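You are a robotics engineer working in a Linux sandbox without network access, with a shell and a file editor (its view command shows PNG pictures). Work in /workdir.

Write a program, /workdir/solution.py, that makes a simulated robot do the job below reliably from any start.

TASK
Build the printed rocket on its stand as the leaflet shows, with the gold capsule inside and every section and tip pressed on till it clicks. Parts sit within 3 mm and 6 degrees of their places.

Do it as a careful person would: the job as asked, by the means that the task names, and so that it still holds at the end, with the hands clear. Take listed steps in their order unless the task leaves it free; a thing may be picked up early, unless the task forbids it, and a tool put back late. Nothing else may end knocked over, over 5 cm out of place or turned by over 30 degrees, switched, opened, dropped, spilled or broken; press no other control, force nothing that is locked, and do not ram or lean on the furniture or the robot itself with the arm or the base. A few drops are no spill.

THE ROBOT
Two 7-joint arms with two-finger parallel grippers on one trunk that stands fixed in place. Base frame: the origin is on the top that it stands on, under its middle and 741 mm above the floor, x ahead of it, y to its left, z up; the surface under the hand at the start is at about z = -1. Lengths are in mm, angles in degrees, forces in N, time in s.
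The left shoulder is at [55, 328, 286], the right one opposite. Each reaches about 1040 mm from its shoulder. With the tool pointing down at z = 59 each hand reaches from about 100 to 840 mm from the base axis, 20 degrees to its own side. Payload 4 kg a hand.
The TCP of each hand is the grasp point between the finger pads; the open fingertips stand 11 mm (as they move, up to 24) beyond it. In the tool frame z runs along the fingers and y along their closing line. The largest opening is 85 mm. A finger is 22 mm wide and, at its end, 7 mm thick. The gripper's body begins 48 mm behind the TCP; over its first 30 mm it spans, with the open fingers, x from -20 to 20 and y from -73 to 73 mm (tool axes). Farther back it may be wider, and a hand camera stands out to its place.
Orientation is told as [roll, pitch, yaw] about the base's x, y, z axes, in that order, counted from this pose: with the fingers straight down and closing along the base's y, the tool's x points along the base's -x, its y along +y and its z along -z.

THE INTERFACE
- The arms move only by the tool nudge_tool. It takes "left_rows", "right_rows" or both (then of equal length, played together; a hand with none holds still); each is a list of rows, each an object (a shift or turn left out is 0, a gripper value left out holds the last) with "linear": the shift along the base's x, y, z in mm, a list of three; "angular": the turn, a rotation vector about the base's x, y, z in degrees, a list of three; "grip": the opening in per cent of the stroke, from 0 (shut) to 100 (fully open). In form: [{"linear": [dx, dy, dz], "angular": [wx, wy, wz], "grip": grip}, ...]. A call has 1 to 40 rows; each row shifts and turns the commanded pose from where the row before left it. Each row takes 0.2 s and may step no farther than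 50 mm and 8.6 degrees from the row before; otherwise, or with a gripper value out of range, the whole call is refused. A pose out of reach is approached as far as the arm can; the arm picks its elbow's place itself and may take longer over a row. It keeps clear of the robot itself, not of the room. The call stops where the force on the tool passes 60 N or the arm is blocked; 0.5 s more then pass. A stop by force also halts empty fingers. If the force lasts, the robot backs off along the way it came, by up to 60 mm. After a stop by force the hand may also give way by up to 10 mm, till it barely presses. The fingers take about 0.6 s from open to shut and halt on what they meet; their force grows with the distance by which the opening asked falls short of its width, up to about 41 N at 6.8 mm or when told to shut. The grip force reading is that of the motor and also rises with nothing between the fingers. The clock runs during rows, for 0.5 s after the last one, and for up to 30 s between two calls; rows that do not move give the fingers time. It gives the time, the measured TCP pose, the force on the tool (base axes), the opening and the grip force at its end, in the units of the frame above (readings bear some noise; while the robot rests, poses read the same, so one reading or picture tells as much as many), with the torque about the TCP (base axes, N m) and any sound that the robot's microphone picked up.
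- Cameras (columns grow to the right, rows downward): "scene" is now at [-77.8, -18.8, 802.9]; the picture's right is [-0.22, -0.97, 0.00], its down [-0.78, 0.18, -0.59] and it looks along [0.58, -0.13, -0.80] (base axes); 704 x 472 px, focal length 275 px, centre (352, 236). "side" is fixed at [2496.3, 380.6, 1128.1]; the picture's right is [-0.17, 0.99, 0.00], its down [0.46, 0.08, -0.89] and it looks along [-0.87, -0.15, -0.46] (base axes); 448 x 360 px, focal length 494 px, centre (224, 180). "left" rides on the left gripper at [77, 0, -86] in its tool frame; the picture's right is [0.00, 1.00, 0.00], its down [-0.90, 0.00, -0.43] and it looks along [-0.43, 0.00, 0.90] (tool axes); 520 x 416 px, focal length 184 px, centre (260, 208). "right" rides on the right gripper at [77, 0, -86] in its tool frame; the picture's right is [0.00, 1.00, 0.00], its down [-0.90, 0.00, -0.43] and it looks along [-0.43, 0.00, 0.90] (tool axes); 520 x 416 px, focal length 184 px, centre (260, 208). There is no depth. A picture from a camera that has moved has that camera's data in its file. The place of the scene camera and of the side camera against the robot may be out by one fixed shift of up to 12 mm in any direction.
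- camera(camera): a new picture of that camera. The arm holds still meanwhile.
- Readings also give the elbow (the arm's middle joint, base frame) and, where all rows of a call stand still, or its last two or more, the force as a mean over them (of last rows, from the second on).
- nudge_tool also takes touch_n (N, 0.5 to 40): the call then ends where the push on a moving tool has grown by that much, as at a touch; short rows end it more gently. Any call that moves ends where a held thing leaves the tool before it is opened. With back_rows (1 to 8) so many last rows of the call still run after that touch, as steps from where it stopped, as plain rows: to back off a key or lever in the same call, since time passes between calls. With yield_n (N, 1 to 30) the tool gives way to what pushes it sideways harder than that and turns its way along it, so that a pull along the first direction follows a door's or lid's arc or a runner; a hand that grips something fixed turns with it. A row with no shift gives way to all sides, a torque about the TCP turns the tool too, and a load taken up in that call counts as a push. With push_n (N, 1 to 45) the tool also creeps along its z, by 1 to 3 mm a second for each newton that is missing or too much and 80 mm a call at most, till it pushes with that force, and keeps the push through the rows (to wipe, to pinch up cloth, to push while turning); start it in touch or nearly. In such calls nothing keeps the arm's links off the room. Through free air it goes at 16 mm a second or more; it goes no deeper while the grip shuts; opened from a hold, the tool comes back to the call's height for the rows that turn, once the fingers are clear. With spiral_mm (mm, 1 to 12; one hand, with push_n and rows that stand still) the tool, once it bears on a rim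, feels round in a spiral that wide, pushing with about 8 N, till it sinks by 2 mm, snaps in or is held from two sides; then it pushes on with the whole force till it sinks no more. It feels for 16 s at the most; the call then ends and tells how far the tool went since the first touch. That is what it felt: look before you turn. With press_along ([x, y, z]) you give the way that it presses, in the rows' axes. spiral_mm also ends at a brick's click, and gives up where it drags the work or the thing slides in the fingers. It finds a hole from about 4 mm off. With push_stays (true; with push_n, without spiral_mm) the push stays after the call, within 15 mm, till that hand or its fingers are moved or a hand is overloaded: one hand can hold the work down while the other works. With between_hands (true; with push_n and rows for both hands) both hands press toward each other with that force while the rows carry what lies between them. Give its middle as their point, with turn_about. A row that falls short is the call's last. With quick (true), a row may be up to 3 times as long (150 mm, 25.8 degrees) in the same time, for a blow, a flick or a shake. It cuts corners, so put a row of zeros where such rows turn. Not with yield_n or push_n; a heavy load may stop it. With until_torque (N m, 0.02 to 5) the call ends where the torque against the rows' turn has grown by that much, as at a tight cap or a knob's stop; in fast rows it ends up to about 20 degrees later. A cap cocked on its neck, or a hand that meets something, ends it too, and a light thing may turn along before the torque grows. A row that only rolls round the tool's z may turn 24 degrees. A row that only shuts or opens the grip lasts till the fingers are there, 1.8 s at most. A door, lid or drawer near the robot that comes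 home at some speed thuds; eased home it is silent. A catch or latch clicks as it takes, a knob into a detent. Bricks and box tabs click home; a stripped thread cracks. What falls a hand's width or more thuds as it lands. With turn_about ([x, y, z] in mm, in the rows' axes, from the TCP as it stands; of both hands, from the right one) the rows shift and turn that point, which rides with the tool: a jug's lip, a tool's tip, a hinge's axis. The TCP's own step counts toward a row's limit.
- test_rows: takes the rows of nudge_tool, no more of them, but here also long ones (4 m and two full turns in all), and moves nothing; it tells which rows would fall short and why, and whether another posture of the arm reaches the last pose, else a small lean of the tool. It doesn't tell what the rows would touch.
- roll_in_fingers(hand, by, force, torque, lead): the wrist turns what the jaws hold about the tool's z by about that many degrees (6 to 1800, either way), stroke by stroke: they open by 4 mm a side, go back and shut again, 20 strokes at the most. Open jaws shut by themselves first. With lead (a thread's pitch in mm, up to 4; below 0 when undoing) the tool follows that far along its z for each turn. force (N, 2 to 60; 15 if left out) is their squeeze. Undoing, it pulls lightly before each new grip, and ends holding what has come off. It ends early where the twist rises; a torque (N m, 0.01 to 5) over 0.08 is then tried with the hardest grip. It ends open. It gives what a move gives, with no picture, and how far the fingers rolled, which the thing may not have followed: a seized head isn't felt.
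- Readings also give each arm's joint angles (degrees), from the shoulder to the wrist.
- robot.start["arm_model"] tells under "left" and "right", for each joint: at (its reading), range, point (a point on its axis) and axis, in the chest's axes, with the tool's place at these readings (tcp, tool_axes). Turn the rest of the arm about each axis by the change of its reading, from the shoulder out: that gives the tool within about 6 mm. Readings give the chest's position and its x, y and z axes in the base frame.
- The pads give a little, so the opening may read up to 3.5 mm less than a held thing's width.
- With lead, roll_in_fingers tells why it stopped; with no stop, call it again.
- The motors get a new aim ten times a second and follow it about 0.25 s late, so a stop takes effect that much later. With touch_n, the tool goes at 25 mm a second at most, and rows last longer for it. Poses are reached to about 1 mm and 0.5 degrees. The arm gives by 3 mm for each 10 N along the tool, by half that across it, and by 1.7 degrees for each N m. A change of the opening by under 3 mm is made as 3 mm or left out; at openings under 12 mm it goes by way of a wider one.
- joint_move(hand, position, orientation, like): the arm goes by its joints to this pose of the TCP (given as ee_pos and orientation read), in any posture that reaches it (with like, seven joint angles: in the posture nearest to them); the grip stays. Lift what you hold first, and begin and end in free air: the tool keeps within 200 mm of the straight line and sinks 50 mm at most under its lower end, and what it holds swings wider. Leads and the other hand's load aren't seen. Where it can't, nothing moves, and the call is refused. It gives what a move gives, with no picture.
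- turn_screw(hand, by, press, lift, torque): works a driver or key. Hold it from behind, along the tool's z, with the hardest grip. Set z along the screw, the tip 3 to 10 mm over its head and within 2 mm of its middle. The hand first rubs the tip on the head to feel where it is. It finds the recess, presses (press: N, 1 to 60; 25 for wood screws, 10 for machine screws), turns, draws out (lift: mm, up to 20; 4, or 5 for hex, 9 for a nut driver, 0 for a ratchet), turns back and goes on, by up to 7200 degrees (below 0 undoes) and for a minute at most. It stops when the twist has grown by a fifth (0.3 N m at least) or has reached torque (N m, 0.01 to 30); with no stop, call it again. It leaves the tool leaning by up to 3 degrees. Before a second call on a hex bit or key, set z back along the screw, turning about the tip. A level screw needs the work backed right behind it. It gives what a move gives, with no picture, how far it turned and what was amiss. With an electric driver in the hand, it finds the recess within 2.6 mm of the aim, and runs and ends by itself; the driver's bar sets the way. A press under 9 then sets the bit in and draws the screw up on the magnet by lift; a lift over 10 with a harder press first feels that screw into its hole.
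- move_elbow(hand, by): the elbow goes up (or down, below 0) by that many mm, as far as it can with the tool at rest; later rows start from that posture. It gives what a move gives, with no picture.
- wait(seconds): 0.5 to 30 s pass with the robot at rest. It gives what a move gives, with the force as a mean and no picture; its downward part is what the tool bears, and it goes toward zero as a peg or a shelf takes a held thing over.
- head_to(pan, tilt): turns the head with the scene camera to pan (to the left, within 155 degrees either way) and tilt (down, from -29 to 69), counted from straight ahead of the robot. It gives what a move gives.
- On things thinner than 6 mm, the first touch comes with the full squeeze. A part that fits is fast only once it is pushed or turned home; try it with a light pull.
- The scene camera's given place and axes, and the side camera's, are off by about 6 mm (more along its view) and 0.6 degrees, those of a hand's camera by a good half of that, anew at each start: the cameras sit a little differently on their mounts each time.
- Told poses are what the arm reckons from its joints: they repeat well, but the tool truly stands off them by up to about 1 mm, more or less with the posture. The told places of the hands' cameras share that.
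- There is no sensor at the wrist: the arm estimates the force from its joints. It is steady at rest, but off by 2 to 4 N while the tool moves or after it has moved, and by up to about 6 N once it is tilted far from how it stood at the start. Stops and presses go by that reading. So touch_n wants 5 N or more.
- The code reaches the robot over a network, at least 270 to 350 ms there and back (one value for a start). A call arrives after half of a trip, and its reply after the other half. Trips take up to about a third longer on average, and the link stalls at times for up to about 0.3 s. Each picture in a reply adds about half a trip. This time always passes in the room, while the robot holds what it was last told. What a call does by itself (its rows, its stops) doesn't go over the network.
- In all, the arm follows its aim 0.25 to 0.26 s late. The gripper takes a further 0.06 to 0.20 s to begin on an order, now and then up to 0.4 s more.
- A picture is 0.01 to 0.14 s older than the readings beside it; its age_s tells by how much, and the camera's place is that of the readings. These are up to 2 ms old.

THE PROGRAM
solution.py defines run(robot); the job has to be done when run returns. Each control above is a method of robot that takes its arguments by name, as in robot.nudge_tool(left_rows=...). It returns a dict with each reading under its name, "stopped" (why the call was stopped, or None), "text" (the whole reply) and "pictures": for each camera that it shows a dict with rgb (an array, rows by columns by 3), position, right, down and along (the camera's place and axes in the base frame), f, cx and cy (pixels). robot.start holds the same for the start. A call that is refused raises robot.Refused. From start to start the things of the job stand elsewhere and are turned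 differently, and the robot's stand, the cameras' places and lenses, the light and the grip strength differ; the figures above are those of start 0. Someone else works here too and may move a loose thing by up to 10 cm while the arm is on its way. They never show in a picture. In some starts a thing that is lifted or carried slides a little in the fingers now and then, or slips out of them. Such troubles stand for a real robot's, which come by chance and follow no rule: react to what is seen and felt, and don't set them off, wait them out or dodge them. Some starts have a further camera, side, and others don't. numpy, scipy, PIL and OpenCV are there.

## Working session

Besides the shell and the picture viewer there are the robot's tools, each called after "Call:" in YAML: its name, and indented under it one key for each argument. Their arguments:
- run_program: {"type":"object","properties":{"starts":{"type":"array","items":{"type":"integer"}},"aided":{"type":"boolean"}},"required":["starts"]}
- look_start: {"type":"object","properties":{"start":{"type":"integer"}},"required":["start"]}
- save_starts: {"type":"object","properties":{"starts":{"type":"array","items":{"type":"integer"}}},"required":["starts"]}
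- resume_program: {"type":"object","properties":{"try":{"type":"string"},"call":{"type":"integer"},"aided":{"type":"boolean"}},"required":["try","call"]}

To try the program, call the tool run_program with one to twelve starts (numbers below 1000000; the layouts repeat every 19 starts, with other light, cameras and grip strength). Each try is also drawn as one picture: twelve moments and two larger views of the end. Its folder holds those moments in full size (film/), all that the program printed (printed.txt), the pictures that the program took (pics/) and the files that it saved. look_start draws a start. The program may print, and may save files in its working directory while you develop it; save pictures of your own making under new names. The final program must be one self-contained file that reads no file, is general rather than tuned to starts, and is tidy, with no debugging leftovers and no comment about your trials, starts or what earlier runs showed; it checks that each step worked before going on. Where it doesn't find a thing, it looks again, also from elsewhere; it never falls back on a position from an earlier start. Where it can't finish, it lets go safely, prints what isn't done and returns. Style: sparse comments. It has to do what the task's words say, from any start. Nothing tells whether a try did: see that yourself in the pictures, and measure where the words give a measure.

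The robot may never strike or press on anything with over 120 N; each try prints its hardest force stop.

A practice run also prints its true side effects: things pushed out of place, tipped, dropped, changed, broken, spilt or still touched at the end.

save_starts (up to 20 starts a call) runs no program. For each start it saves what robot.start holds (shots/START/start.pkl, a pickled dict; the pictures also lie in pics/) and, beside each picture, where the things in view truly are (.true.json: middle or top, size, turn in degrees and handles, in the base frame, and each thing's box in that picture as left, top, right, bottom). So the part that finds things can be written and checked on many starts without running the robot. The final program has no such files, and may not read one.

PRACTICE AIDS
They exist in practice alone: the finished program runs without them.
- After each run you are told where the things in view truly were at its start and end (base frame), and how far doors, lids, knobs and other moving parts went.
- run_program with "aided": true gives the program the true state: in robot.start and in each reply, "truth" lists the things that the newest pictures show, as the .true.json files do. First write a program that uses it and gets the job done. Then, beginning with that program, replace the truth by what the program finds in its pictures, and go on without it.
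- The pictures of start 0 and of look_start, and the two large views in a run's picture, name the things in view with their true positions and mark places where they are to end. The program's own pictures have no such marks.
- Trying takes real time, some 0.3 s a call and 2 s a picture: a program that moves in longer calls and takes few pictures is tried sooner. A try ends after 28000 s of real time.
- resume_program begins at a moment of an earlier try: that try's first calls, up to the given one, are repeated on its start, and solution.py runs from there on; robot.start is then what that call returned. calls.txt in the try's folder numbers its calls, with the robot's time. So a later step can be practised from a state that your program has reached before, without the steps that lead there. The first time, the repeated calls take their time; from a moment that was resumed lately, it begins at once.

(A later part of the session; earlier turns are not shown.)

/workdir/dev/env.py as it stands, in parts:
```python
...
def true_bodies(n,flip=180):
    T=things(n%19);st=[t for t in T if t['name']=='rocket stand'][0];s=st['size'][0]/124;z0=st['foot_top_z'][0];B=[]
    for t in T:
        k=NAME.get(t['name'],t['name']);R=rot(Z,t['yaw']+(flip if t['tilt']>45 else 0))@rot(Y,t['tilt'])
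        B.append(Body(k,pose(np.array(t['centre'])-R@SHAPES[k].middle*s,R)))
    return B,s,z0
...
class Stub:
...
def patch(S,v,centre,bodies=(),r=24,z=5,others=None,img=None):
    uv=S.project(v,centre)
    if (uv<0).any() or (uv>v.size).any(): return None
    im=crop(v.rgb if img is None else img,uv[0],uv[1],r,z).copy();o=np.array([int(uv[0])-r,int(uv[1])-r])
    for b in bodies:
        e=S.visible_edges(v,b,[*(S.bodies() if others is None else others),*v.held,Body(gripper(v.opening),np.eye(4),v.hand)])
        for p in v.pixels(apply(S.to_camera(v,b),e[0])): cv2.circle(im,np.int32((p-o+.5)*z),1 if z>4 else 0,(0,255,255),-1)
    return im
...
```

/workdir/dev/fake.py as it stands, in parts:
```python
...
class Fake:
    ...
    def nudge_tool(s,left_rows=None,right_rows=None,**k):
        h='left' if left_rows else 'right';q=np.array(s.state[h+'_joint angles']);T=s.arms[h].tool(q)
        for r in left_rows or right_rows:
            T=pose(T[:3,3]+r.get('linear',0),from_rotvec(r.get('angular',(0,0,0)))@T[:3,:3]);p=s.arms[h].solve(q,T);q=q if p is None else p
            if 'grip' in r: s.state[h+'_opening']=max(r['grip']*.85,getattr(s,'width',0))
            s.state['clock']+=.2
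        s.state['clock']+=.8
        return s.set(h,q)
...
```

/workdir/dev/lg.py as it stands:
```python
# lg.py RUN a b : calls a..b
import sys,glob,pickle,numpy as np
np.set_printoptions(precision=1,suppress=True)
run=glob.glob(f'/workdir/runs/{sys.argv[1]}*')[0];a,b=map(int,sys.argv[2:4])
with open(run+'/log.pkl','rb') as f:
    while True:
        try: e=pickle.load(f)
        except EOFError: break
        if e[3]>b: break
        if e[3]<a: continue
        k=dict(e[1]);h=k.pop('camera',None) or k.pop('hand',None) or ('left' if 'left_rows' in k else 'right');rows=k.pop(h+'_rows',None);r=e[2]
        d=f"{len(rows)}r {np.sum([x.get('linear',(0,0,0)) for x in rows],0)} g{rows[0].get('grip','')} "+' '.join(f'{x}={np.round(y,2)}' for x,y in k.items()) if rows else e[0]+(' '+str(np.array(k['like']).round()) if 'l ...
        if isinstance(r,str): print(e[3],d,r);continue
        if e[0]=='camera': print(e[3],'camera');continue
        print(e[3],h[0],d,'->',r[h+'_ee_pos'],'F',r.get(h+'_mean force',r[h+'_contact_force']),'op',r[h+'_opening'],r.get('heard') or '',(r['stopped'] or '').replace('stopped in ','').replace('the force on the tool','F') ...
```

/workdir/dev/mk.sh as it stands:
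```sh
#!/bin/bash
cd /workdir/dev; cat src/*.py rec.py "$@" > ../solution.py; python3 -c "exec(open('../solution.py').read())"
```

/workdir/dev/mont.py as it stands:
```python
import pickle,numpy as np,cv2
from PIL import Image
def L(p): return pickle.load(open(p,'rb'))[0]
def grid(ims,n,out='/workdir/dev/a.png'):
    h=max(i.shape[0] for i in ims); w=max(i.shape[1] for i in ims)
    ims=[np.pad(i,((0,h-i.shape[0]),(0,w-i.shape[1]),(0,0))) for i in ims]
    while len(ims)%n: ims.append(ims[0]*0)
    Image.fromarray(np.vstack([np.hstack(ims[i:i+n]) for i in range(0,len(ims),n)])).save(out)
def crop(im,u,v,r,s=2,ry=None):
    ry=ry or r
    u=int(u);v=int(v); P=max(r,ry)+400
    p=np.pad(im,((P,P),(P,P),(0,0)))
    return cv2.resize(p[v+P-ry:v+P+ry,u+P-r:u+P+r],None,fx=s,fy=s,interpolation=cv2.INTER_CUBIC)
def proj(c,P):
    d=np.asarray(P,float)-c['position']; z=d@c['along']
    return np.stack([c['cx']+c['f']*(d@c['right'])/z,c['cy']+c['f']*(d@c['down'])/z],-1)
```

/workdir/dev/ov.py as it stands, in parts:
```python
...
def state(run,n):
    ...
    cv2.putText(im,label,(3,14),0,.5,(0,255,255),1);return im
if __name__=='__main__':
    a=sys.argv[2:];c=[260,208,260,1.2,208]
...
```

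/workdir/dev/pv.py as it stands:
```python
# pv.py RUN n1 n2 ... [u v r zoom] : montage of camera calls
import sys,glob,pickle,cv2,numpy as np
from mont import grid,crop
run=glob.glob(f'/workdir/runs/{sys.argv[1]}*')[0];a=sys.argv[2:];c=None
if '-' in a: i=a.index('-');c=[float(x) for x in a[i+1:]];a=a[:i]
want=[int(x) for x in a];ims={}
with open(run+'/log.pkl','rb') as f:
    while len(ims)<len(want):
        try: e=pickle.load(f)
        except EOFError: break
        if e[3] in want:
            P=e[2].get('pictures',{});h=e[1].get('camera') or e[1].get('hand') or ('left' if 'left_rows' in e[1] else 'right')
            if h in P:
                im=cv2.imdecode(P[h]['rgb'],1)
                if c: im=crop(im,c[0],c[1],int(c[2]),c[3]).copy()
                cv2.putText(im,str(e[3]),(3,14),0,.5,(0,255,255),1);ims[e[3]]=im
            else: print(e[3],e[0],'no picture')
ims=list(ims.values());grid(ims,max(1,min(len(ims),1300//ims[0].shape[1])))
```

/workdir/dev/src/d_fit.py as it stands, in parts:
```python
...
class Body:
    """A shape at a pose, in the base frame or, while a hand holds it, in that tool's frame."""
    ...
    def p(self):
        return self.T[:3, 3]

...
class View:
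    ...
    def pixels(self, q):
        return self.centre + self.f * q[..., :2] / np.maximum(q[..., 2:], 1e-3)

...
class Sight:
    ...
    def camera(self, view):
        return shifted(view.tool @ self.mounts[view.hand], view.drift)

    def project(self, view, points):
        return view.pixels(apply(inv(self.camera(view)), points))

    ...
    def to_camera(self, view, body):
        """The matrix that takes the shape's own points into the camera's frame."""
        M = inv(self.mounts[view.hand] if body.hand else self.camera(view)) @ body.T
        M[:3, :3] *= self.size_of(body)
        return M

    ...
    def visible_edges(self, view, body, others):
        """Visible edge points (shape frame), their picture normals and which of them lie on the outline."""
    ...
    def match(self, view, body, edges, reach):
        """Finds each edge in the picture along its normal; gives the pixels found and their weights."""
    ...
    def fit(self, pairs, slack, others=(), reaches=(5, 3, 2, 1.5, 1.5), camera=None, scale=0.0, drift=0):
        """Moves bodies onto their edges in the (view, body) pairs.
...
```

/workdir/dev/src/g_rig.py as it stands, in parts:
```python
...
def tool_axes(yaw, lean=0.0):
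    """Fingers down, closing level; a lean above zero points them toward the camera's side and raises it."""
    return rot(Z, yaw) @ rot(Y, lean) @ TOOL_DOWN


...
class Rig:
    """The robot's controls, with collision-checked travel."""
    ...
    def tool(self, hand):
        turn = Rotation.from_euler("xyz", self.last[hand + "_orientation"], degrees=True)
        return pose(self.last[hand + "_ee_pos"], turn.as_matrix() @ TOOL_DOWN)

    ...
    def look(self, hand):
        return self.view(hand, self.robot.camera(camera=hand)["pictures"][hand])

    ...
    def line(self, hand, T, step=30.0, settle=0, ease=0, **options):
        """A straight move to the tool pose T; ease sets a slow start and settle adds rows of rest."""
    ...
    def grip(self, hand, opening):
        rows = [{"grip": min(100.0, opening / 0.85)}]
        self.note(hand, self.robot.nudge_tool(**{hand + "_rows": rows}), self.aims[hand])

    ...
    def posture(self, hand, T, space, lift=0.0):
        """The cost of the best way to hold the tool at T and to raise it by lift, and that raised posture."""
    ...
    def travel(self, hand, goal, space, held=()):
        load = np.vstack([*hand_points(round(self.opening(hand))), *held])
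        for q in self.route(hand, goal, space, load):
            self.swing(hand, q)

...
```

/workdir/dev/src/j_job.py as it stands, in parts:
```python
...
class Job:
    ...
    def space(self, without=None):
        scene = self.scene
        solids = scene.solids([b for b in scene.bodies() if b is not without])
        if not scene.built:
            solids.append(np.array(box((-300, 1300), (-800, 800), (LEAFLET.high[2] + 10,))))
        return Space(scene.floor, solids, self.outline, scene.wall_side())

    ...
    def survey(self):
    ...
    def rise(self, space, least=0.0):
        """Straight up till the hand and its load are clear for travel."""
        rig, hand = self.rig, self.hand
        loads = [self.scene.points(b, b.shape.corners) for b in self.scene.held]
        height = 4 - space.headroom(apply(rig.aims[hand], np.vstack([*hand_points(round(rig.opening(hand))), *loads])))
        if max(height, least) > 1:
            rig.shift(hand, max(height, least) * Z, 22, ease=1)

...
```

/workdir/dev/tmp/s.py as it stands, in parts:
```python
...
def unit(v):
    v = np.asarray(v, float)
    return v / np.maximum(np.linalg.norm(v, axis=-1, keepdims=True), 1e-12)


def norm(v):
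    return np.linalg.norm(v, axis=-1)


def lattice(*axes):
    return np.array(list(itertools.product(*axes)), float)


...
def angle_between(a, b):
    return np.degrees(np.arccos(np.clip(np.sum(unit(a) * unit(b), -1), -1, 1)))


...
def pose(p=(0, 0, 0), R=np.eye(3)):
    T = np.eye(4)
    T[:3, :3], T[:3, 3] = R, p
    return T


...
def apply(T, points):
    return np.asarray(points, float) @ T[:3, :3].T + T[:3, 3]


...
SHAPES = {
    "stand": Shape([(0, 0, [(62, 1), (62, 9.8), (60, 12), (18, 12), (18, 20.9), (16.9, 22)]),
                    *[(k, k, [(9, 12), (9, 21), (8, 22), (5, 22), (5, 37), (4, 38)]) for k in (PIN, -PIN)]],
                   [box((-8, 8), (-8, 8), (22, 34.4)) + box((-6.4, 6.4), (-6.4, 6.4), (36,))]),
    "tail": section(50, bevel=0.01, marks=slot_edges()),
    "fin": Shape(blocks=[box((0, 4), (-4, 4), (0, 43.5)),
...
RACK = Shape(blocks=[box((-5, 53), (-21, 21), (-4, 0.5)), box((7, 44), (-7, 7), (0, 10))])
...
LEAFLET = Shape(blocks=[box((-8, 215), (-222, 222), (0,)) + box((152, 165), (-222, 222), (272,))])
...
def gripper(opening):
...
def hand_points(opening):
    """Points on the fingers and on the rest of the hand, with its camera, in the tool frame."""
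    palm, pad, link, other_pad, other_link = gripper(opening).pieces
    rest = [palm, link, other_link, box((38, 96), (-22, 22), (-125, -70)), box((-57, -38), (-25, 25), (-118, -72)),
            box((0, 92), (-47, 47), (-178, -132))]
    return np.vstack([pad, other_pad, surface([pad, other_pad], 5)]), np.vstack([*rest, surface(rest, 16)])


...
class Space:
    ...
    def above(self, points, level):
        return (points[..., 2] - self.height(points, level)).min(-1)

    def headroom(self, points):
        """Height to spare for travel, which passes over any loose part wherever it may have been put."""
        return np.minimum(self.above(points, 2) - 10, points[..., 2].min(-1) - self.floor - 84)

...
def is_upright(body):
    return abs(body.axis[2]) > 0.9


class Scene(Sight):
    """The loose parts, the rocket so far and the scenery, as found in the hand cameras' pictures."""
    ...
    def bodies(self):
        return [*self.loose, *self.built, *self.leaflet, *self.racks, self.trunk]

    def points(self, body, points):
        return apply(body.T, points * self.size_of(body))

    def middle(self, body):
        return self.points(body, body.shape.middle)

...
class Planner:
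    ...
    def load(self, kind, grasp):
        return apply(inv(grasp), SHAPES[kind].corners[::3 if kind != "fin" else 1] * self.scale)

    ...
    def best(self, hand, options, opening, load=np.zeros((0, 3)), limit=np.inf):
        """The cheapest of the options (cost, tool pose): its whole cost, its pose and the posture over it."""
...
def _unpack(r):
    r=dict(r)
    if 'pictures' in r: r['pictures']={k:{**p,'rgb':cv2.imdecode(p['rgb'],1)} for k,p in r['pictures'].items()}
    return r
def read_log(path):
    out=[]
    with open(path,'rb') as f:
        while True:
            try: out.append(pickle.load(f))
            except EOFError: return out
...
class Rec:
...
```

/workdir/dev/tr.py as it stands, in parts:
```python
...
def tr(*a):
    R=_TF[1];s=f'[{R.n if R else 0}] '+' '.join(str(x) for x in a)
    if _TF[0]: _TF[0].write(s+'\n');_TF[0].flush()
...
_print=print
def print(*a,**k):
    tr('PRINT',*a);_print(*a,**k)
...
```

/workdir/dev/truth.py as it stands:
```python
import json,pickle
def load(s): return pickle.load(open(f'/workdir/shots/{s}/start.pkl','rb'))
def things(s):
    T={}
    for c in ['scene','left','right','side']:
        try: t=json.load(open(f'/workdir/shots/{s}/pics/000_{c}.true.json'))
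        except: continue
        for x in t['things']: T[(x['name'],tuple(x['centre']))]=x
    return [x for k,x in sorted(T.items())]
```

```bash
cd /workdir/dev; sed -n '/=== tip/,$p' ../runs/017_start3/trace.txt | grep -v 'confirm\|pick ->' | cut -c1-110 | head -34; python3 lg.py 017_start1 265 271; python3 ov.py 017_start1 249 264 272 280 - 260 235 40 4
```

```text
[221] add =========== tip
[221] pick tip [208.4 -82.7  -8.2] yaw -0.0 tilt 0.0 q0.54 right cost 30 lean 5/5 w 21.6
[224] add =========== tip
[224] pick tip [214.  -89.3   6.8] yaw -51.0 tilt 114.0 q0.78 right cost 184 lean 56/60 w 21.6
[231]  lower -> short -0.5 off [0.  0.1] at [204.9 -67.6  20.9] F [-1.5  1.1  1.6] op 38.7 t 453  
[233]  check_held -> False [ 1.2  0.  27.3] ax [-49.7   0.  -28.6] score 0.59
[237]  check_held -> False [ 1.3  0.1 27.4] ax [-49.6   0.  -28.7] score 0.81
[237]  sight_rocket -> 0.71 drift [0.1 0.1 0.9] stand [ 495.6 -110.8] 31.1 own [-0.1 -0.3] 0.0
[239]  check_held -> False [ 1.2  0.1 27.4] ax [-49.5   0.  -28.8] score 0.87
[239]  sight_rocket -> 0.73 drift [-0.   0.   1.1] stand [ 495.6 -111. ] 31.0 own [-0.  -0.2] -0.0
[241]  lower -> short 2.7 off [0.6 0.2] at [ 499.  -167.3   92.9] F [-1.9 -2.   5.6] op 20.8 t 473  
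[245]  push -> 18 at [ 498.8 -167.9   90.2] F [-1.3 -1.9  1.6] op 20.8 t 479  
[248]  sight_rocket -> 0.69 drift [-0. -0.  1.] stand [ 495.6 -110.9] 31.1 own [ 0.  -0.2] 0.0
[248]  verify -> [0.  0.2 2.9] 0.89
[248] press 
[252]  sight_rocket -> 0.71 drift [-0.1 -0.1  0.2] stand [ 496.  -110.5] 30.9 own [-0.1 -0.1] -0.0
[254]  lower -> short 1.7 off [ 0.5 -0.2] at [ 487.4 -147.3  121.9] F [-0.5  0.1  3.1] op 9.1 t 495  
[256] HEARD snap [-1.2, 0.5, 11.8]
[257]  push -> 50 at [ 488.  -147.9  122.8] F [-0.7 -0.4  0.7] op 8.0 t 500  stopped in row 3 (right hand): th
[258] add =========== tip
[258] pick tip [ 397.4 -268.8    6.8] yaw -90.0 tilt 114.0 q0.66 right cost 163 lean 59/55 w 21.6
[265]  lower -> short -0.3 off [ 0.  -0.1] at [ 397.8 -243.1   16. ] F [-0.3  0.7  1.8] op 33.9 t 513  
[267]  check_held -> False [ 5.7  0.1 26.7] ax [-48.6   0.1 -30.4] score 0.84
[272]  check_held -> False [ 5.6  0.3 26.6] ax [-48.5   0.1 -30.5] score 0.93
[272]  sight_rocket -> 0.65 drift [-0.  -0.1  1.3] stand [ 496.1 -110. ] 30.5 own [-0.4  0.3] 0.0
[274]  check_held -> False [ 5.7  0.4 26.6] ax [-48.5   0.1 -30.5] score 0.93
[274]  sight_rocket -> 0.68 drift [ 0.  -0.1  1.3] stand [ 496.  -109.8] 30.4 own [-0.3  0.2] -0.0
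[276]  lower -> short 3.2 off [0.4 0.2] at [495.3 -56.1  97.4] F [-1.3  1.1  3.8] op 21.1 t 537  stopped in ro
[280]  push -> 18 at [494.9 -56.1  96.6] F [-1.3  0.3  3.9] op 21.1 t 544  
[282]  check_held -> False [ 5.6  0.4 26.5] ax [-48.5   0.1 -30.5] score 0.79
[282]  sight_rocket -> 0.65 drift [ 0.  -0.   1.1] stand [ 495.8 -109.7] 30.4 own [-0.2  0. ] -0.0
[284]  lower -> short 2.6 off [0.5 0. ] at [495.4 -56.6  96.9] F [-1.4  2.1  7.9] op 21.1 t 549  
[288]  push -> 18 at [495.  -56.   96.4] F [-0.9  1.   3. ] op 21.1 t 556  
[290]  check_held -> False [ 5.7  0.4 26.5] ax [-48.5   0.1 -30.5] score 0.80
265 r 4r [-0.  -0.  -2.1] g  -> [601.3, -67.4, 114.2] F [1.2, 0.42, 0.8] op 23.7  
266 r 5r [ 0.  0. -8.] g touch_n=6 -> [601.7, -67.0, 111.2] F [1.3, 0.2, 0.3] op 23.7  row 5 (right hand): F changed by as much as was asked; the commanded pose now lies on the row's line, as far along as the tool got
267 r 4r [-0.4 -0.2 -2.6] g  -> [602.0, -66.8, 111.1] F [0.38, -0.36, 1.8] op 23.7  
268 r 5r [-1.2 -0.5 -4.5] g  -> [601.6, -67.1, 109.8] F [0.36, -0.45, 8.79] op 23.1  
269 r 5r [-0.8 -0.3 -4.1] g  -> [601.5, -67.7, 108.3] F [1.64, 0.63, 11.8] op 23.1  
270 r 3r [2.2 0.3 8.4] g  -> [601.8, -67.6, 108.4] F [0.3, 0.4, 0.7] op 23.1  
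271 r 2r [-0.1  0.4  6. ] g  -> [601.4, -67.1, 114.0] F [-0.8, 1.1, -2.5] op 23.1  
```

View /workdir/dev/a.png

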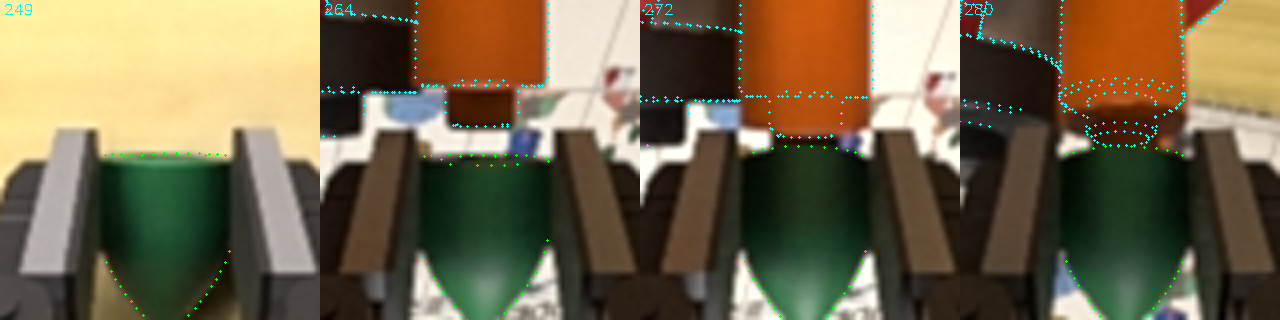

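```bash
cd /workdir/dev; cat > an2.py <<'EOF'
exec(open('ov.py').read().split("if __name__")[0])
ims=[]
for run,n,kind in(('011',246,'tip'),('017_start3',264,'tip'),('017_start3',229,'tip'),('017_start1',246,'tip'),('011',197,'booster'),('011',222,'booster')):
    try: S,v=state(run,n)
    except IndexError: S,v=state(run,n-1)
    b=min((b for b in S.loose if b.kind==kind),key=lambda b:norm(b.p-v.tool[:3,3]))
    im=patch(S,v,b.p+(kind=='booster')*66*Z,r=26,z=8);ims.append(np.uint8(255*(im/255)**.55) if kind=='tip' else im)
grid(ims,3)
EOF
python3 an2.py
```

```text
(no output)
```

View /workdir/dev/a.png

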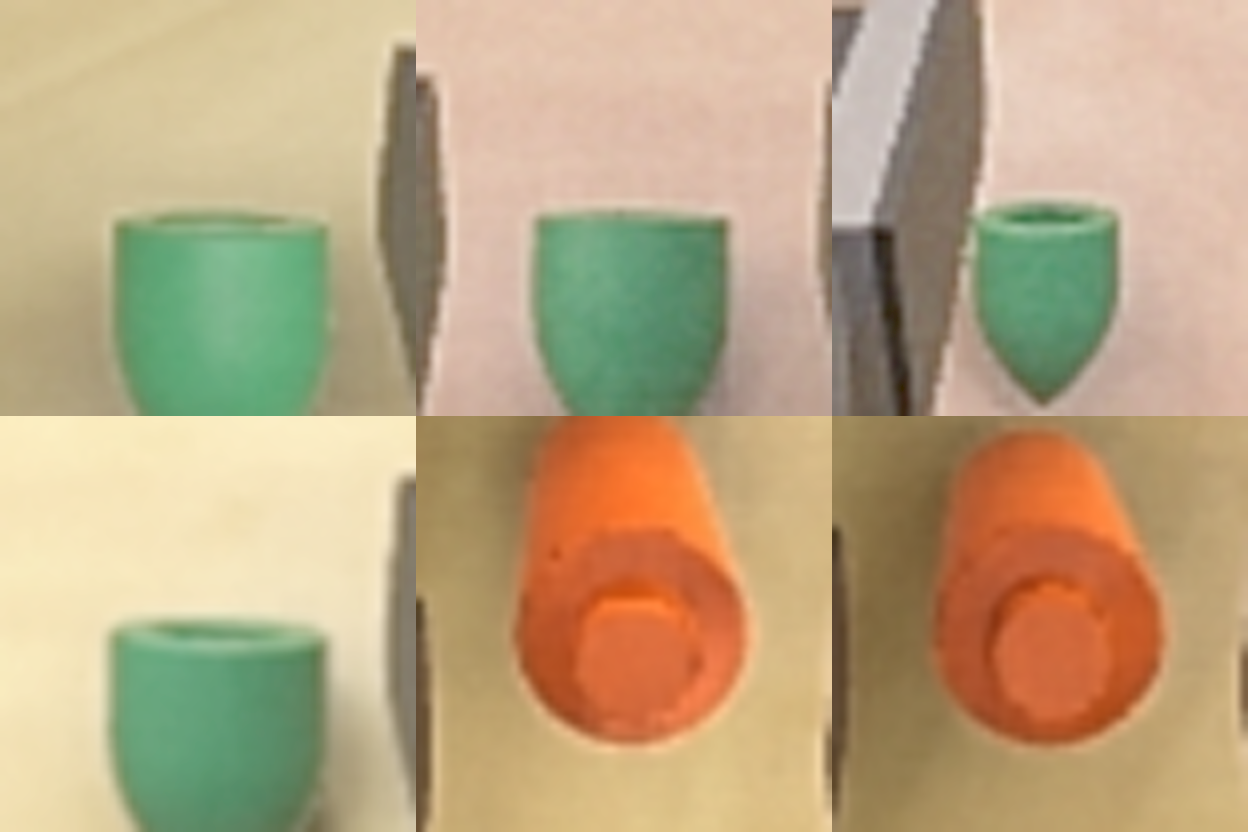

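```bash
cd /workdir/dev; cat > x1.py <<'EOF'

def _run(robot):
    J=Job(robot);J.survey();S,rig=J.scene,J.rig;rig.grip('right',85);sp=J.space();m=S.mounts['right']
    for b in [b for b in S.loose if b.kind in('booster','tank','cabin','tip','nose')]:
        up=is_upright(b);c=S.points(b,b.shape.high*Z) if up else b.p;d=Z if up else unit(-b.axis+.25*Z);best=None
        for dist in range(45,130,10):
            for yaw,lean in lattice(range(0,360,15),(0,-15,-30,-45,-60)):
                R=tool_axes(yaw,lean);T=pose(c+dist*d-R@m[:3,3],R);P=apply(T,np.vstack(hand_points(85)))
                a=angle_between(R@m[:3,2],-d)
                if a<32 and (R@m[:3,1])@d>-.1 and sp.above(P,1)>3:
                    cost,q=rig.posture('right',T,sp,5-sp.headroom(P))
                    if q is not None and (best is None or cost+a<best[0]): best=cost+a,T,q
            if best: break
        if not best: continue
        J.travel(best[2],sp);rig.line('right',best[1],15);v=J.look();J.rise(sp);tr(b.kind,dist)
        cv2.imwrite(f'c_{b.kind}{int(b.p[0])}.png',cv2.getRectSubPix(v.rgb,(110,110),tuple(S.project(v,c).round()))[...,::-1])
EOF
./mk.sh tr.py x1.py
```

```text
(no output)
```

Call:
run_program:
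  starts: [0]
  aided: true

```text
start 0: the program ran to its end; ended at 139 s after 57 calls; force stops 0; side effects: none; picture: runs/018_start0/film.png
truly, at the start (base frame, mm): rocket stand middle [695.0, 85.0, 19.0], turned 10.0 degrees; tail section middle [522.0, -209.0, 30.0], turned -65.0 degrees; fin middle [230.0, -78.0, 27.0], turned -16.0 degrees; fin middle [240.0, -41.0, 27.0], turned -16.0 degrees; fin middle [251.0, -4.0, 27.0], turned -16.0 degrees; fin middle [261.0, 34.0, 27.0], turned -16.0 degrees; capsule middle [674.0, -162.0, 12.0], turned 90.0 degrees; booster middle [626.0, -226.0, 36.0], turned 107.0 degrees; booster middle [781.0, -78.0, 36.0], turned 169.0 degrees; collar middle [351.0, 100.0, 10.0], turned -167.0 degrees; tank section middle [599.0, -101.0, 23.0], turned 53.0 degrees; band middle [849.0, 145.0, 10.0], turned 7.0 degrees; cabin section middle [947.0, 133.0, 17.0], turned -56.0 degrees; nose cone middle [530.0, 30.0, 21.0], turned 5.0 degrees; booster tip middle [477.0, -127.0, 9.0], turned 41.0 degrees; booster tip middle [379.0, -140.0, 9.0], turned -89.0 degrees
truly, at the end (base frame, mm): rocket stand middle [695.0, 85.0, 19.0], turned 10.0 degrees; tail section middle [522.0, -209.0, 30.0], turned -65.0 degrees; fin middle [230.0, -78.0, 27.0], turned -16.0 degrees; fin middle [240.0, -41.0, 27.0], turned -16.0 degrees; fin middle [251.0, -4.0, 27.0], turned -16.0 degrees; fin middle [261.0, 34.0, 27.0], turned -16.0 degrees; capsule middle [674.0, -162.0, 12.0], turned 90.0 degrees; booster middle [626.0, -226.0, 36.0], turned 107.0 degrees; booster middle [781.0, -78.0, 36.0], turned 169.0 degrees; collar middle [351.0, 100.0, 10.0], turned -167.0 degrees; tank section middle [599.0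, -101.0, 23.0], turned 53.0 degrees; band middle [849.0, 145.0, 10.0], turned 7.0 degrees; cabin section middle [947.0, 133.0, 17.0], turned -56.0 degrees; nose cone middle [530.0, 30.0, 21.0], turned 5.0 degrees; booster tip middle [477.0, -127.0, 9.0], turned 41.0 degrees; booster tip middle [379.0, -140.0, 9.0], turned -89.0 degrees
```

```bash
cd /workdir/dev; python3 - <<'EOF'
from mont import *
import glob
F=sorted(glob.glob('../runs/018*/c_*.png'));print([f.split('/')[-1] for f in F])
grid([cv2.resize(np.uint8(255*(cv2.imread(f)[...,::-1]/255)**(.55 if 'tip' in f or 'nose' in f else 1)),None,fx=3.8,fy=3.8,interpolation=cv2.INTER_CUBIC) for f in F],4)
EOF
```

```text
['c_booster626.png', 'c_booster782.png', 'c_nose528.png', 'c_tank599.png', 'c_tip385.png', 'c_tip464.png']
```

View /workdir/dev/a.png

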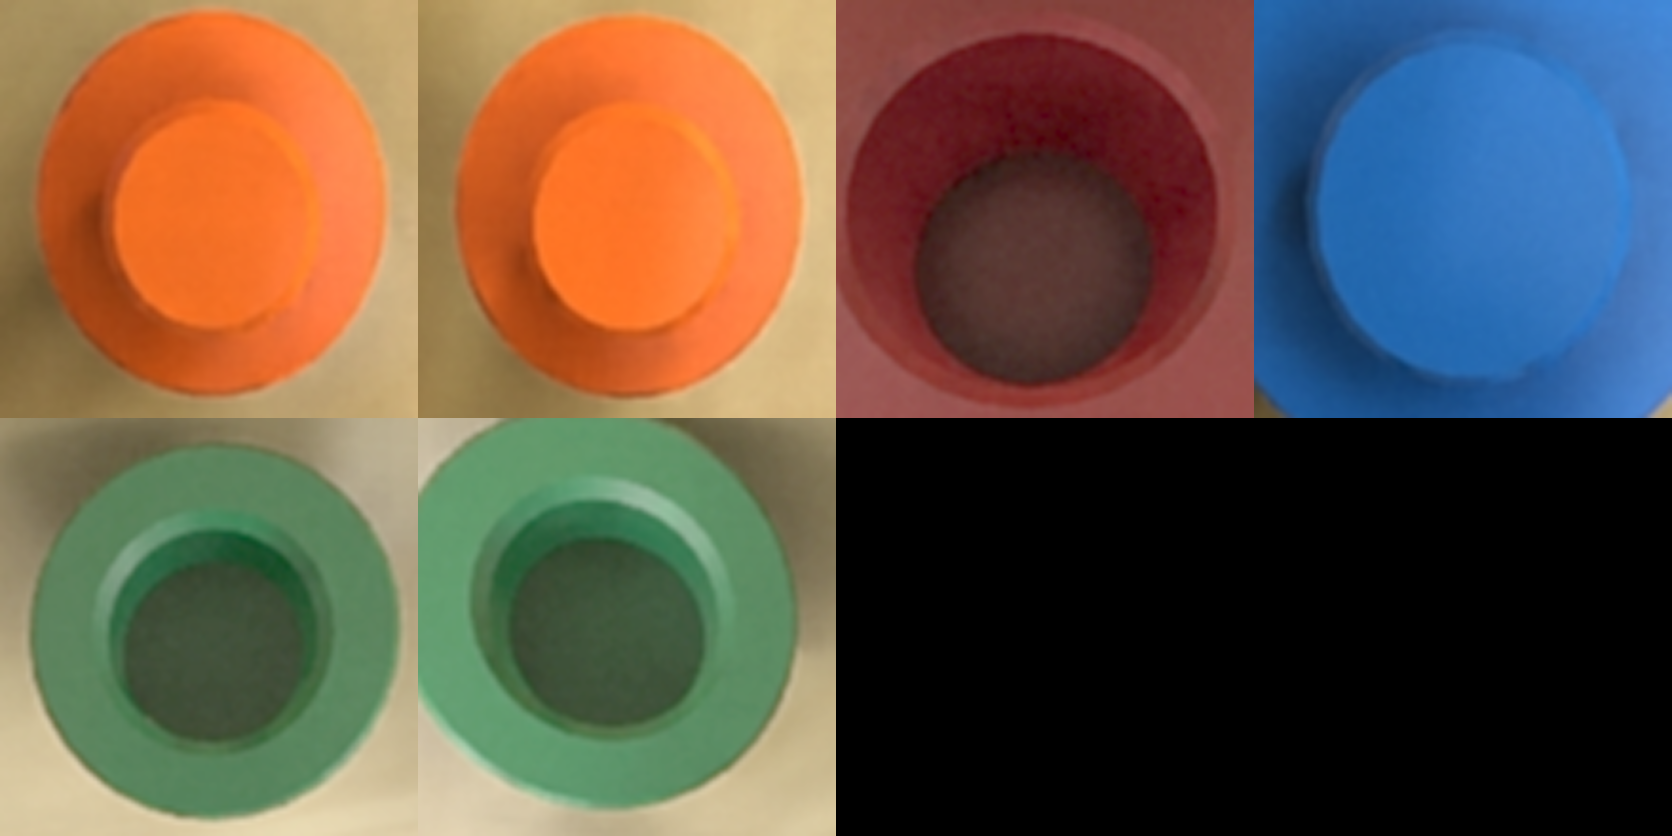

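```bash
cd /workdir/dev; cat > x1.py <<'EOF'

def run(robot):
    R=Rec(robot)
    def n(rows,**k):
        r=R.nudge_tool(right_rows=rows,**k);_print(R.n,r['right_ee_pos'],r.get('right_mean force'),r['right_opening'],r.get('heard') or '',(r['stopped'] or '')[:40]);return r
    def c():
        t=R.camera(camera='right')['truth'];t=t['things'] if isinstance(t,dict) and 'things' in t else t
        _print([(x['centre'],x['tilt'],x['yaw']) for x in t if 'booster' in x['name'] and x['centre'][0]<700 and x['centre'][2]>40])
    n([{'linear':[-0.6,-0.3,-1.8]},{},{},{}]);c()
    n([{'grip':30/.85},{},{},{}]);c()
    R.wait(seconds=10);c()
EOF
./mk.sh tr.py x1.py
```

```text
(no output)
```

Call:
resume_program:
  try: "011_start0"
  call: 256
  aided: true

```text
start 0: the program ran to its end; ended at 524 s after 6 calls; force stops 0; side effects: none; picture: runs/019_start0/film.png
truly, at the start (base frame, mm): rocket stand middle [695.0, 85.0, 19.0], turned 10.0 degrees; tail section middle [522.0, -209.0, 30.0], turned -65.0 degrees; fin middle [230.0, -78.0, 27.0], turned -16.0 degrees; fin middle [240.0, -41.0, 27.0], turned -16.0 degrees; fin middle [251.0, -4.0, 27.0], turned -16.0 degrees; fin middle [261.0, 34.0, 27.0], turned -16.0 degrees; capsule middle [674.0, -162.0, 12.0], turned 90.0 degrees; booster middle [626.0, -226.0, 36.0], turned 107.0 degrees; booster middle [781.0, -78.0, 36.0], turned 169.0 degrees; collar middle [351.0, 100.0, 10.0], turned -167.0 degrees; tank section middle [599.0, -101.0, 23.0], turned 53.0 degrees; band middle [849.0, 145.0, 10.0], turned 7.0 degrees; cabin section middle [947.0, 133.0, 17.0], turned -56.0 degrees; nose cone middle [530.0, 30.0, 21.0], turned 5.0 degrees; booster tip middle [477.0, -127.0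, 9.0], turned 41.0 degrees; booster tip middle [379.0, -140.0, 9.0], turned -89.0 degrees
truly, at the end (base frame, mm): rocket stand middle [696.0, 85.0, 19.0], turned 10.0 degrees; tail section middle [696.0, 85.0, 54.0], turned 10.0 degrees; fin middle [657.0, 79.0, 52.0], turned -170.0 degrees; fin middle [703.0, 46.0, 52.0], turned -80.0 degrees; fin middle [690.0, 124.0, 52.0], turned 100.0 degrees; booster middle [720.0, 118.0, 60.0], turned 133.0 degrees; booster middle [672.0, 51.0, 60.0], turned -151.0 degrees; collar middle [696.0, 85.0, 88.0], turned 112.0 degrees; tank section middle [599.0, -101.0, 23.0], turned 53.0 degrees; band middle [849.0, 145.0, 10.0], turned 7.0 degrees; cabin section middle [947.0, 133.0, 17.0], turned -56.0 degrees; nose cone middle [530.0, 30.0, 21.0], turned 5.0 degrees; booster tip middle [477.0, -127.0, 9.0], turned 41.0 degrees; booster tip middle [672.0, 51.0, 113.0], turned -152.0 degrees; leaflet middle [473.0, 279.0, 135.0], turned 3.0 degrees; fin holder middle [245.0, -21.0, 7.0], turned -15.0 degrees
1 [651.9, 40.5, 114.4] [1.56, -0.18, 3.31] 23.2  
[([672.0, 51.0, 60.0], 0, -151.0), ([672.0, 51.0, 113.0], 2, -152.0)]
3 [651.9, 40.4, 114.4] [1.54, -0.13, 3.33] 30.0  
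[([672.0, 51.0, 60.0], 0, -151.0), ([672.0, 51.0, 113.0], 1, -152.0)]
[([672.0, 51.0, 60.0], 0, -151.0), ([672.0, 51.0, 113.0], 1, -152.0)]
```

```bash
cd /workdir/dev; cat > x1.py <<'EOF'

def run(robot):
    t=robot.camera(camera='right')['truth'];t=t['things'] if isinstance(t,dict) and 'things' in t else t
    _print([x for x in t if 'booster' in x['name'] and x['centre'][0]<620 and x['centre'][2]>40])
EOF
./mk.sh tr.py x1.py; cat > an2.py <<'EOF'
exec(open('ov.py').read().split("if __name__")[0])
S0,v0=state('017_start1',249);S,v=state('017_start1',264)
for s in S0,S: print(apply(v.tool,s.middle(s.held[0])))
print([S.middle(b) for b in S.built if b.kind=='booster'],S.scale,true_bodies(1)[1])
EOF
python3 an2.py
```

```text
[594.6 -45.7 116.4]
[594.  -42.4 117.1]
[array([650.9,  18.5,  59.8]), array([594.2, -42.3,  59.8])] 1.0799951619337371 1.0806451612903225
```

Call:
resume_program:
  try: "017_start1"
  call: 264
  aided: true

```text
start 1: the program ran to its end; ended at 489 s after 1 calls; force stops 0; side effects: rk tip1 is still touched; picture: runs/020_start1/film.png
truly, at the start (base frame, mm): rocket stand middle [623.0, -13.0, 20.0], turned 2.0 degrees; tail section middle [496.0, 27.0, 31.0], turned -9.0 degrees; fin middle [459.0, -179.0, 27.0], turned 28.0 degrees; fin middle [442.0, -146.0, 27.0], turned 28.0 degrees; fin middle [425.0, -113.0, 27.0], turned 28.0 degrees; fin middle [408.0, -81.0, 27.0], turned 28.0 degrees; capsule middle [572.0, 94.0, 12.0], turned -132.0 degrees; booster middle [952.0, -16.0, 37.0], turned -133.0 degrees; booster middle [873.0, -53.0, 37.0], turned 55.0 degrees; collar middle [281.0, -3.0, 11.0], turned -49.0 degrees; tank section middle [754.0, 15.0, 23.0], turned -174.0 degrees; band middle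 [683.0, -199.0, 11.0], turned 66.0 degrees; cabin section middle [592.0, -123.0, 18.0], turned 57.0 degrees; nose cone middle [878.0, 67.0, 21.0], turned -128.0 degrees; booster tip middle [299.0, -167.0, 10.0], turned 141.0 degrees; booster tip middle [247.0, -67.0, 10.0], turned 118.0 degrees
truly, at the end (base frame, mm): rocket stand middle [622.0, -13.0, 20.0], turned 3.0 degrees; tail section middle [622.0, -14.0, 54.0], turned 3.0 degrees; fin middle [583.0, -15.0, 53.0], turned -177.0 degrees; fin middle [620.0, 26.0, 53.0], turned 93.0 degrees; fin middle [623.0, -53.0, 53.0], turned -87.0 degrees; fin middle [662.0, -12.0, 53.0], turned 3.0 degrees; capsule middle [572.0, 94.0, 12.0], turned -132.0 degrees; booster middle [595.0, -43.0, 60.0], turned -10.0 degrees; booster middle [651.0, 18.0, 60.0], turned 74.0 degrees; collar middle [622.0, -14.0, 89.0], turned -122.0 degrees; tank section middle [754.0, 15.0, 23.0], turned -174.0 degrees; band middle [683.0, -199.0, 11.0], turned 66.0 degrees; cabin section middle [592.0, -123.0, 18.0], turned 57.0 degrees; nose cone middle [878.0, 67.0, 21.0], turned -128.0 degrees; booster tip middle [299.0, -167.0, 10.0], turned 141.0 degrees; booster tip middle [595.0, -45.0, 112.0], turned -69.0 degrees
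[{'name': 'booster', 'centre': [595.0, -43.0, 60.0], 'size': [24.0, 24.0, 74.0], 'yaw': -10.0, 'tilt': 1, 'foot_top_z': [23.0, 98.0]}, {'name': 'booster tip', 'centre': [595.0, -45.0, 112.0], 'size': [24.0, 24.0, 29.0], 'yaw': -69.0, 'tilt': 2, 'foot_top_z': [97.0, 127.0]}]
```

```bash
cd /workdir/dev; sed -n 114,124p ../runs/017_start1/trace.txt | cut -c1-120; python3 ov.py 017_start1 161 165 167 169 - 260 225 40 4
```

```text
[157]  confirm -> True booster [873.  -53.1  -1. ] yaw -0.0 tilt 0.0 q0.70
[158]  lower -> short -0.5 off [-0.4 -0.1] at [869.  -55.3  76.2] F [0.8 2.4 1.4] op 36.0 t 308  
[160]  check_held -> False [35.2  0.  69.7] ax [-29.1  -0.2 -49.3] score 0.65
[161]  pick -> True at [868.9 -55.1 164.5] F [ 0.3 -0.3 -1.7] op 23.7 t 312  
[163]  check_held -> False [35.2  0.1 69.9] ax [-29.5  -0.3 -49.1] score 0.74
[163]  sight_rocket -> 0.63 drift [ 0.1 -0.   0.3] stand [622.7 -12.4] 2.1 own [0.1 0. ] 0.0
[165]  check_held -> True [27.5  0.1 73.5] ax [-23.5  -0.3 -52.3] score 0.43
[165]  sight_rocket -> 0.59 drift [-0.1  0.   0.3] stand [623.  -12.6] 2.2 own [ 0.1 -0. ] 0.0
[167]  lower -> short 4.8 off [0.6 0.2] at [648.3  14.6 118.9] F [-1.1  2.2  0.8] op 23.7 t 324  stopped in row 5 (right
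[169]  check_held -> True [31.6  0.1 71.5] ax [-26.6  -0.3 -50.7] score 0.40
[169]  sight_rocket -> 0.59 drift [-0.   0.   0.8] stand [623.  -12.7] 2.3 own [0.2 0.2] 0.0Traceback (most recent call last):
  File "/workdir/dev/ov.py", line 25, in <module>
    ims=[overlay(*state(sys.argv[1],int(n)),c,label=n) for n in a];grid(ims,max(1,min(len(ims),1300//ims[0].shape[1])))
                  ~~~~~^^^^^^^^^^^^^^^^^^^^
  File "/workdir/dev/ov.py", line 6, in state
    st=[e for e in read_log(run+'/states.pkl') if e[0]==n][-1]
       ~~~~~~~~~~~~~~~~~~~~~~~~~~~~~~~~~~~~~~~~~~~~~~~~~~~^^^^
IndexError: list index out of range
```

View /workdir/dev/a.png

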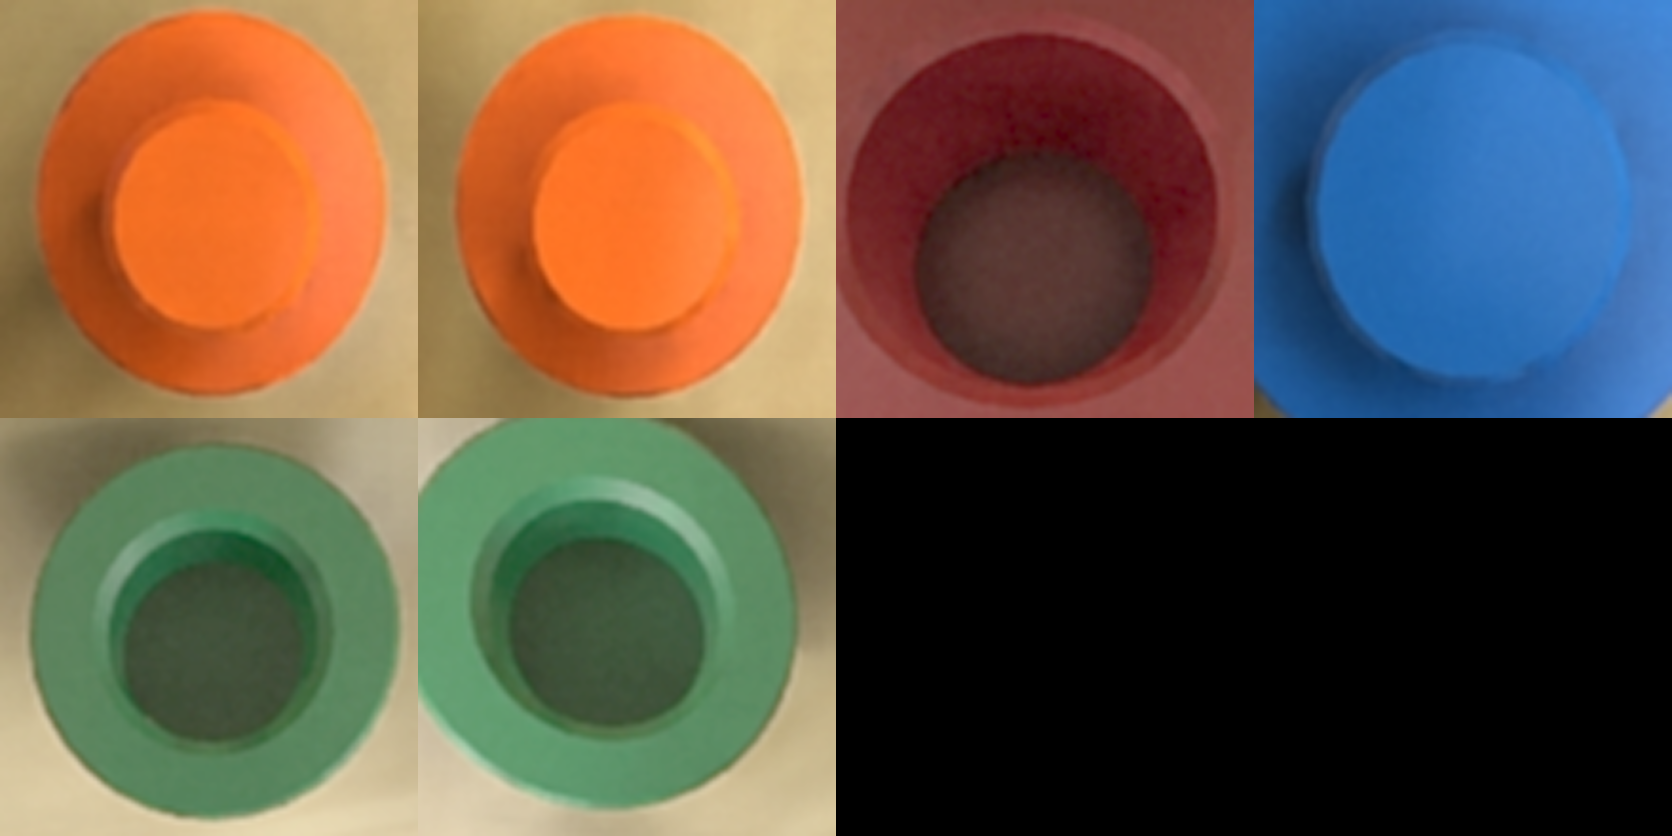

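```bash
cd /workdir/dev; rm a.png; python3 ov.py 017_start1 160 163 165 169 - 260 175 35 4 75
```

```text
(no output)
```

View /workdir/dev/a.png

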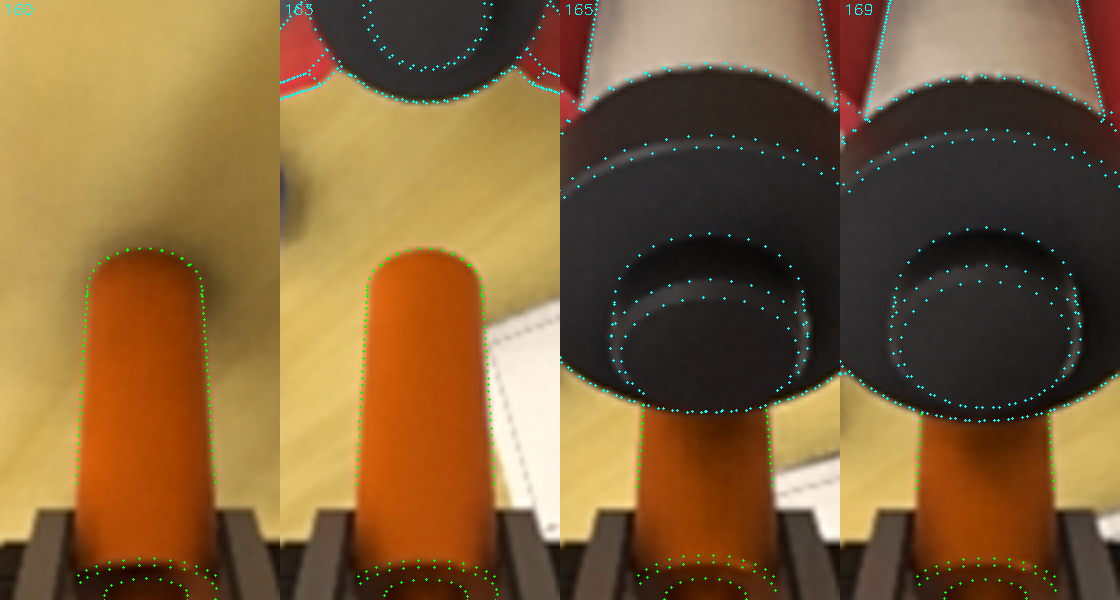

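```bash
cd /workdir/dev; cat >> env.py <<'EOF'
def states(run,want=None):
    run=glob.glob(f'/workdir/runs/{run}*')[0];ST={e[0]:e for e in read_log(run+'/states.pkl')}
    with open(run+'/log.pkl','rb') as f:
        e0=pickle.load(f);rig=Rig(Stub(_unpack(e0[2])));S0=Scene({},[a.shoulder for a in rig.arms.values()])
        while True:
            try: e=pickle.load(f)
            except EOFError: return
            if e[3] not in ST or (want and not want(ST[e[3]])): continue
            n,mounts,scale,floor,G,leaf,racks,hand,tool,drift,op=ST[e[3]]
            S=__import__('copy').copy(S0);S.mounts,S.scale,S.floor=mounts,scale,floor
            for g in G: setattr(S,g,[Body(*b) for b in G[g]])
            S.leaflet=[Body(LEAFLET,T) for T in leaf];S.racks=[Body(RACK,T) for T in racks]
            v=View(hand,_unpack(e[2])['pictures'][hand],tool,op);v.drift=drift;v.held=S.held;v.truth=e[2].get('truth');yield n,S,v
EOF
cat > an2.py <<'EOF'
exec(open('env.py').read())
np.set_printoptions(precision=2)
for kind in('tip','nose'):
  for run in('011','017_start1','017_start3'):
    D=[]
    for n,S,v in states(run,lambda s:s[0]<266):
        for b in S.loose:
            if b.kind==kind and not is_upright(b) and norm(S.camera(v)[:3,3]-b.p)<(190 if kind=='tip' else 260):
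                S.fit([(v,b)],{b:[2,2,0.01,0,0,5]},S.bodies(),(3,2,1.5))
                e=S.visible_edges(v,b,S.bodies()+v.held+[Body(gripper(v.opening),np.eye(4),v.hand)])
                if len(e[0])<20 or b.score<.5: continue
                seen,w=S.match(v,b,e,1.5);q=apply(S.to_camera(v,b),e[0]);m=np.sum((seen-v.pixels(q))*e[1],1)*q[:,2]/v.f
                D.append(np.column_stack([e[0][:,2],m])[(w>.5)&e[2]])
    if D:
        k=len(D);D=np.vstack(D);H=SHAPES[kind].high[2];B=np.array([-1,0.01,*np.linspace(0,H,9)[1:]])
        print(kind,run,k,np.array([np.median(D[(D[:,0]>a)&(D[:,0]<=b),1]) for a,b in zip(B,B[1:])]))
EOF
OMP_NUM_THREADS=1 python3 an2.py; python3 pv.py 014 7 - 264 236 25 12
```

```text
tip 011 2 [-0.28 -0.36 -0.41 -0.38 -0.34 -0.42 -0.27 -0.21 -0.25]
tip 017_start1 1 [-0.17 -0.28 -0.32 -0.33 -0.29 -0.36 -0.06 -0.04 -0.34]
tip 017_start3 2 [-0.23 -0.36 -0.33 -0.3  -0.15 -0.18 -0.15 -0.11 -0.34]
nose 011 5 [-0.23 -0.34 -0.14 -0.51 -0.54 -0.25 -0.16 -0.14  0.02]
nose 017_start1 3 [-0.47 -0.65 -0.47 -0.56 -0.62 -0.4  -0.47 -0.6  -0.59]
```

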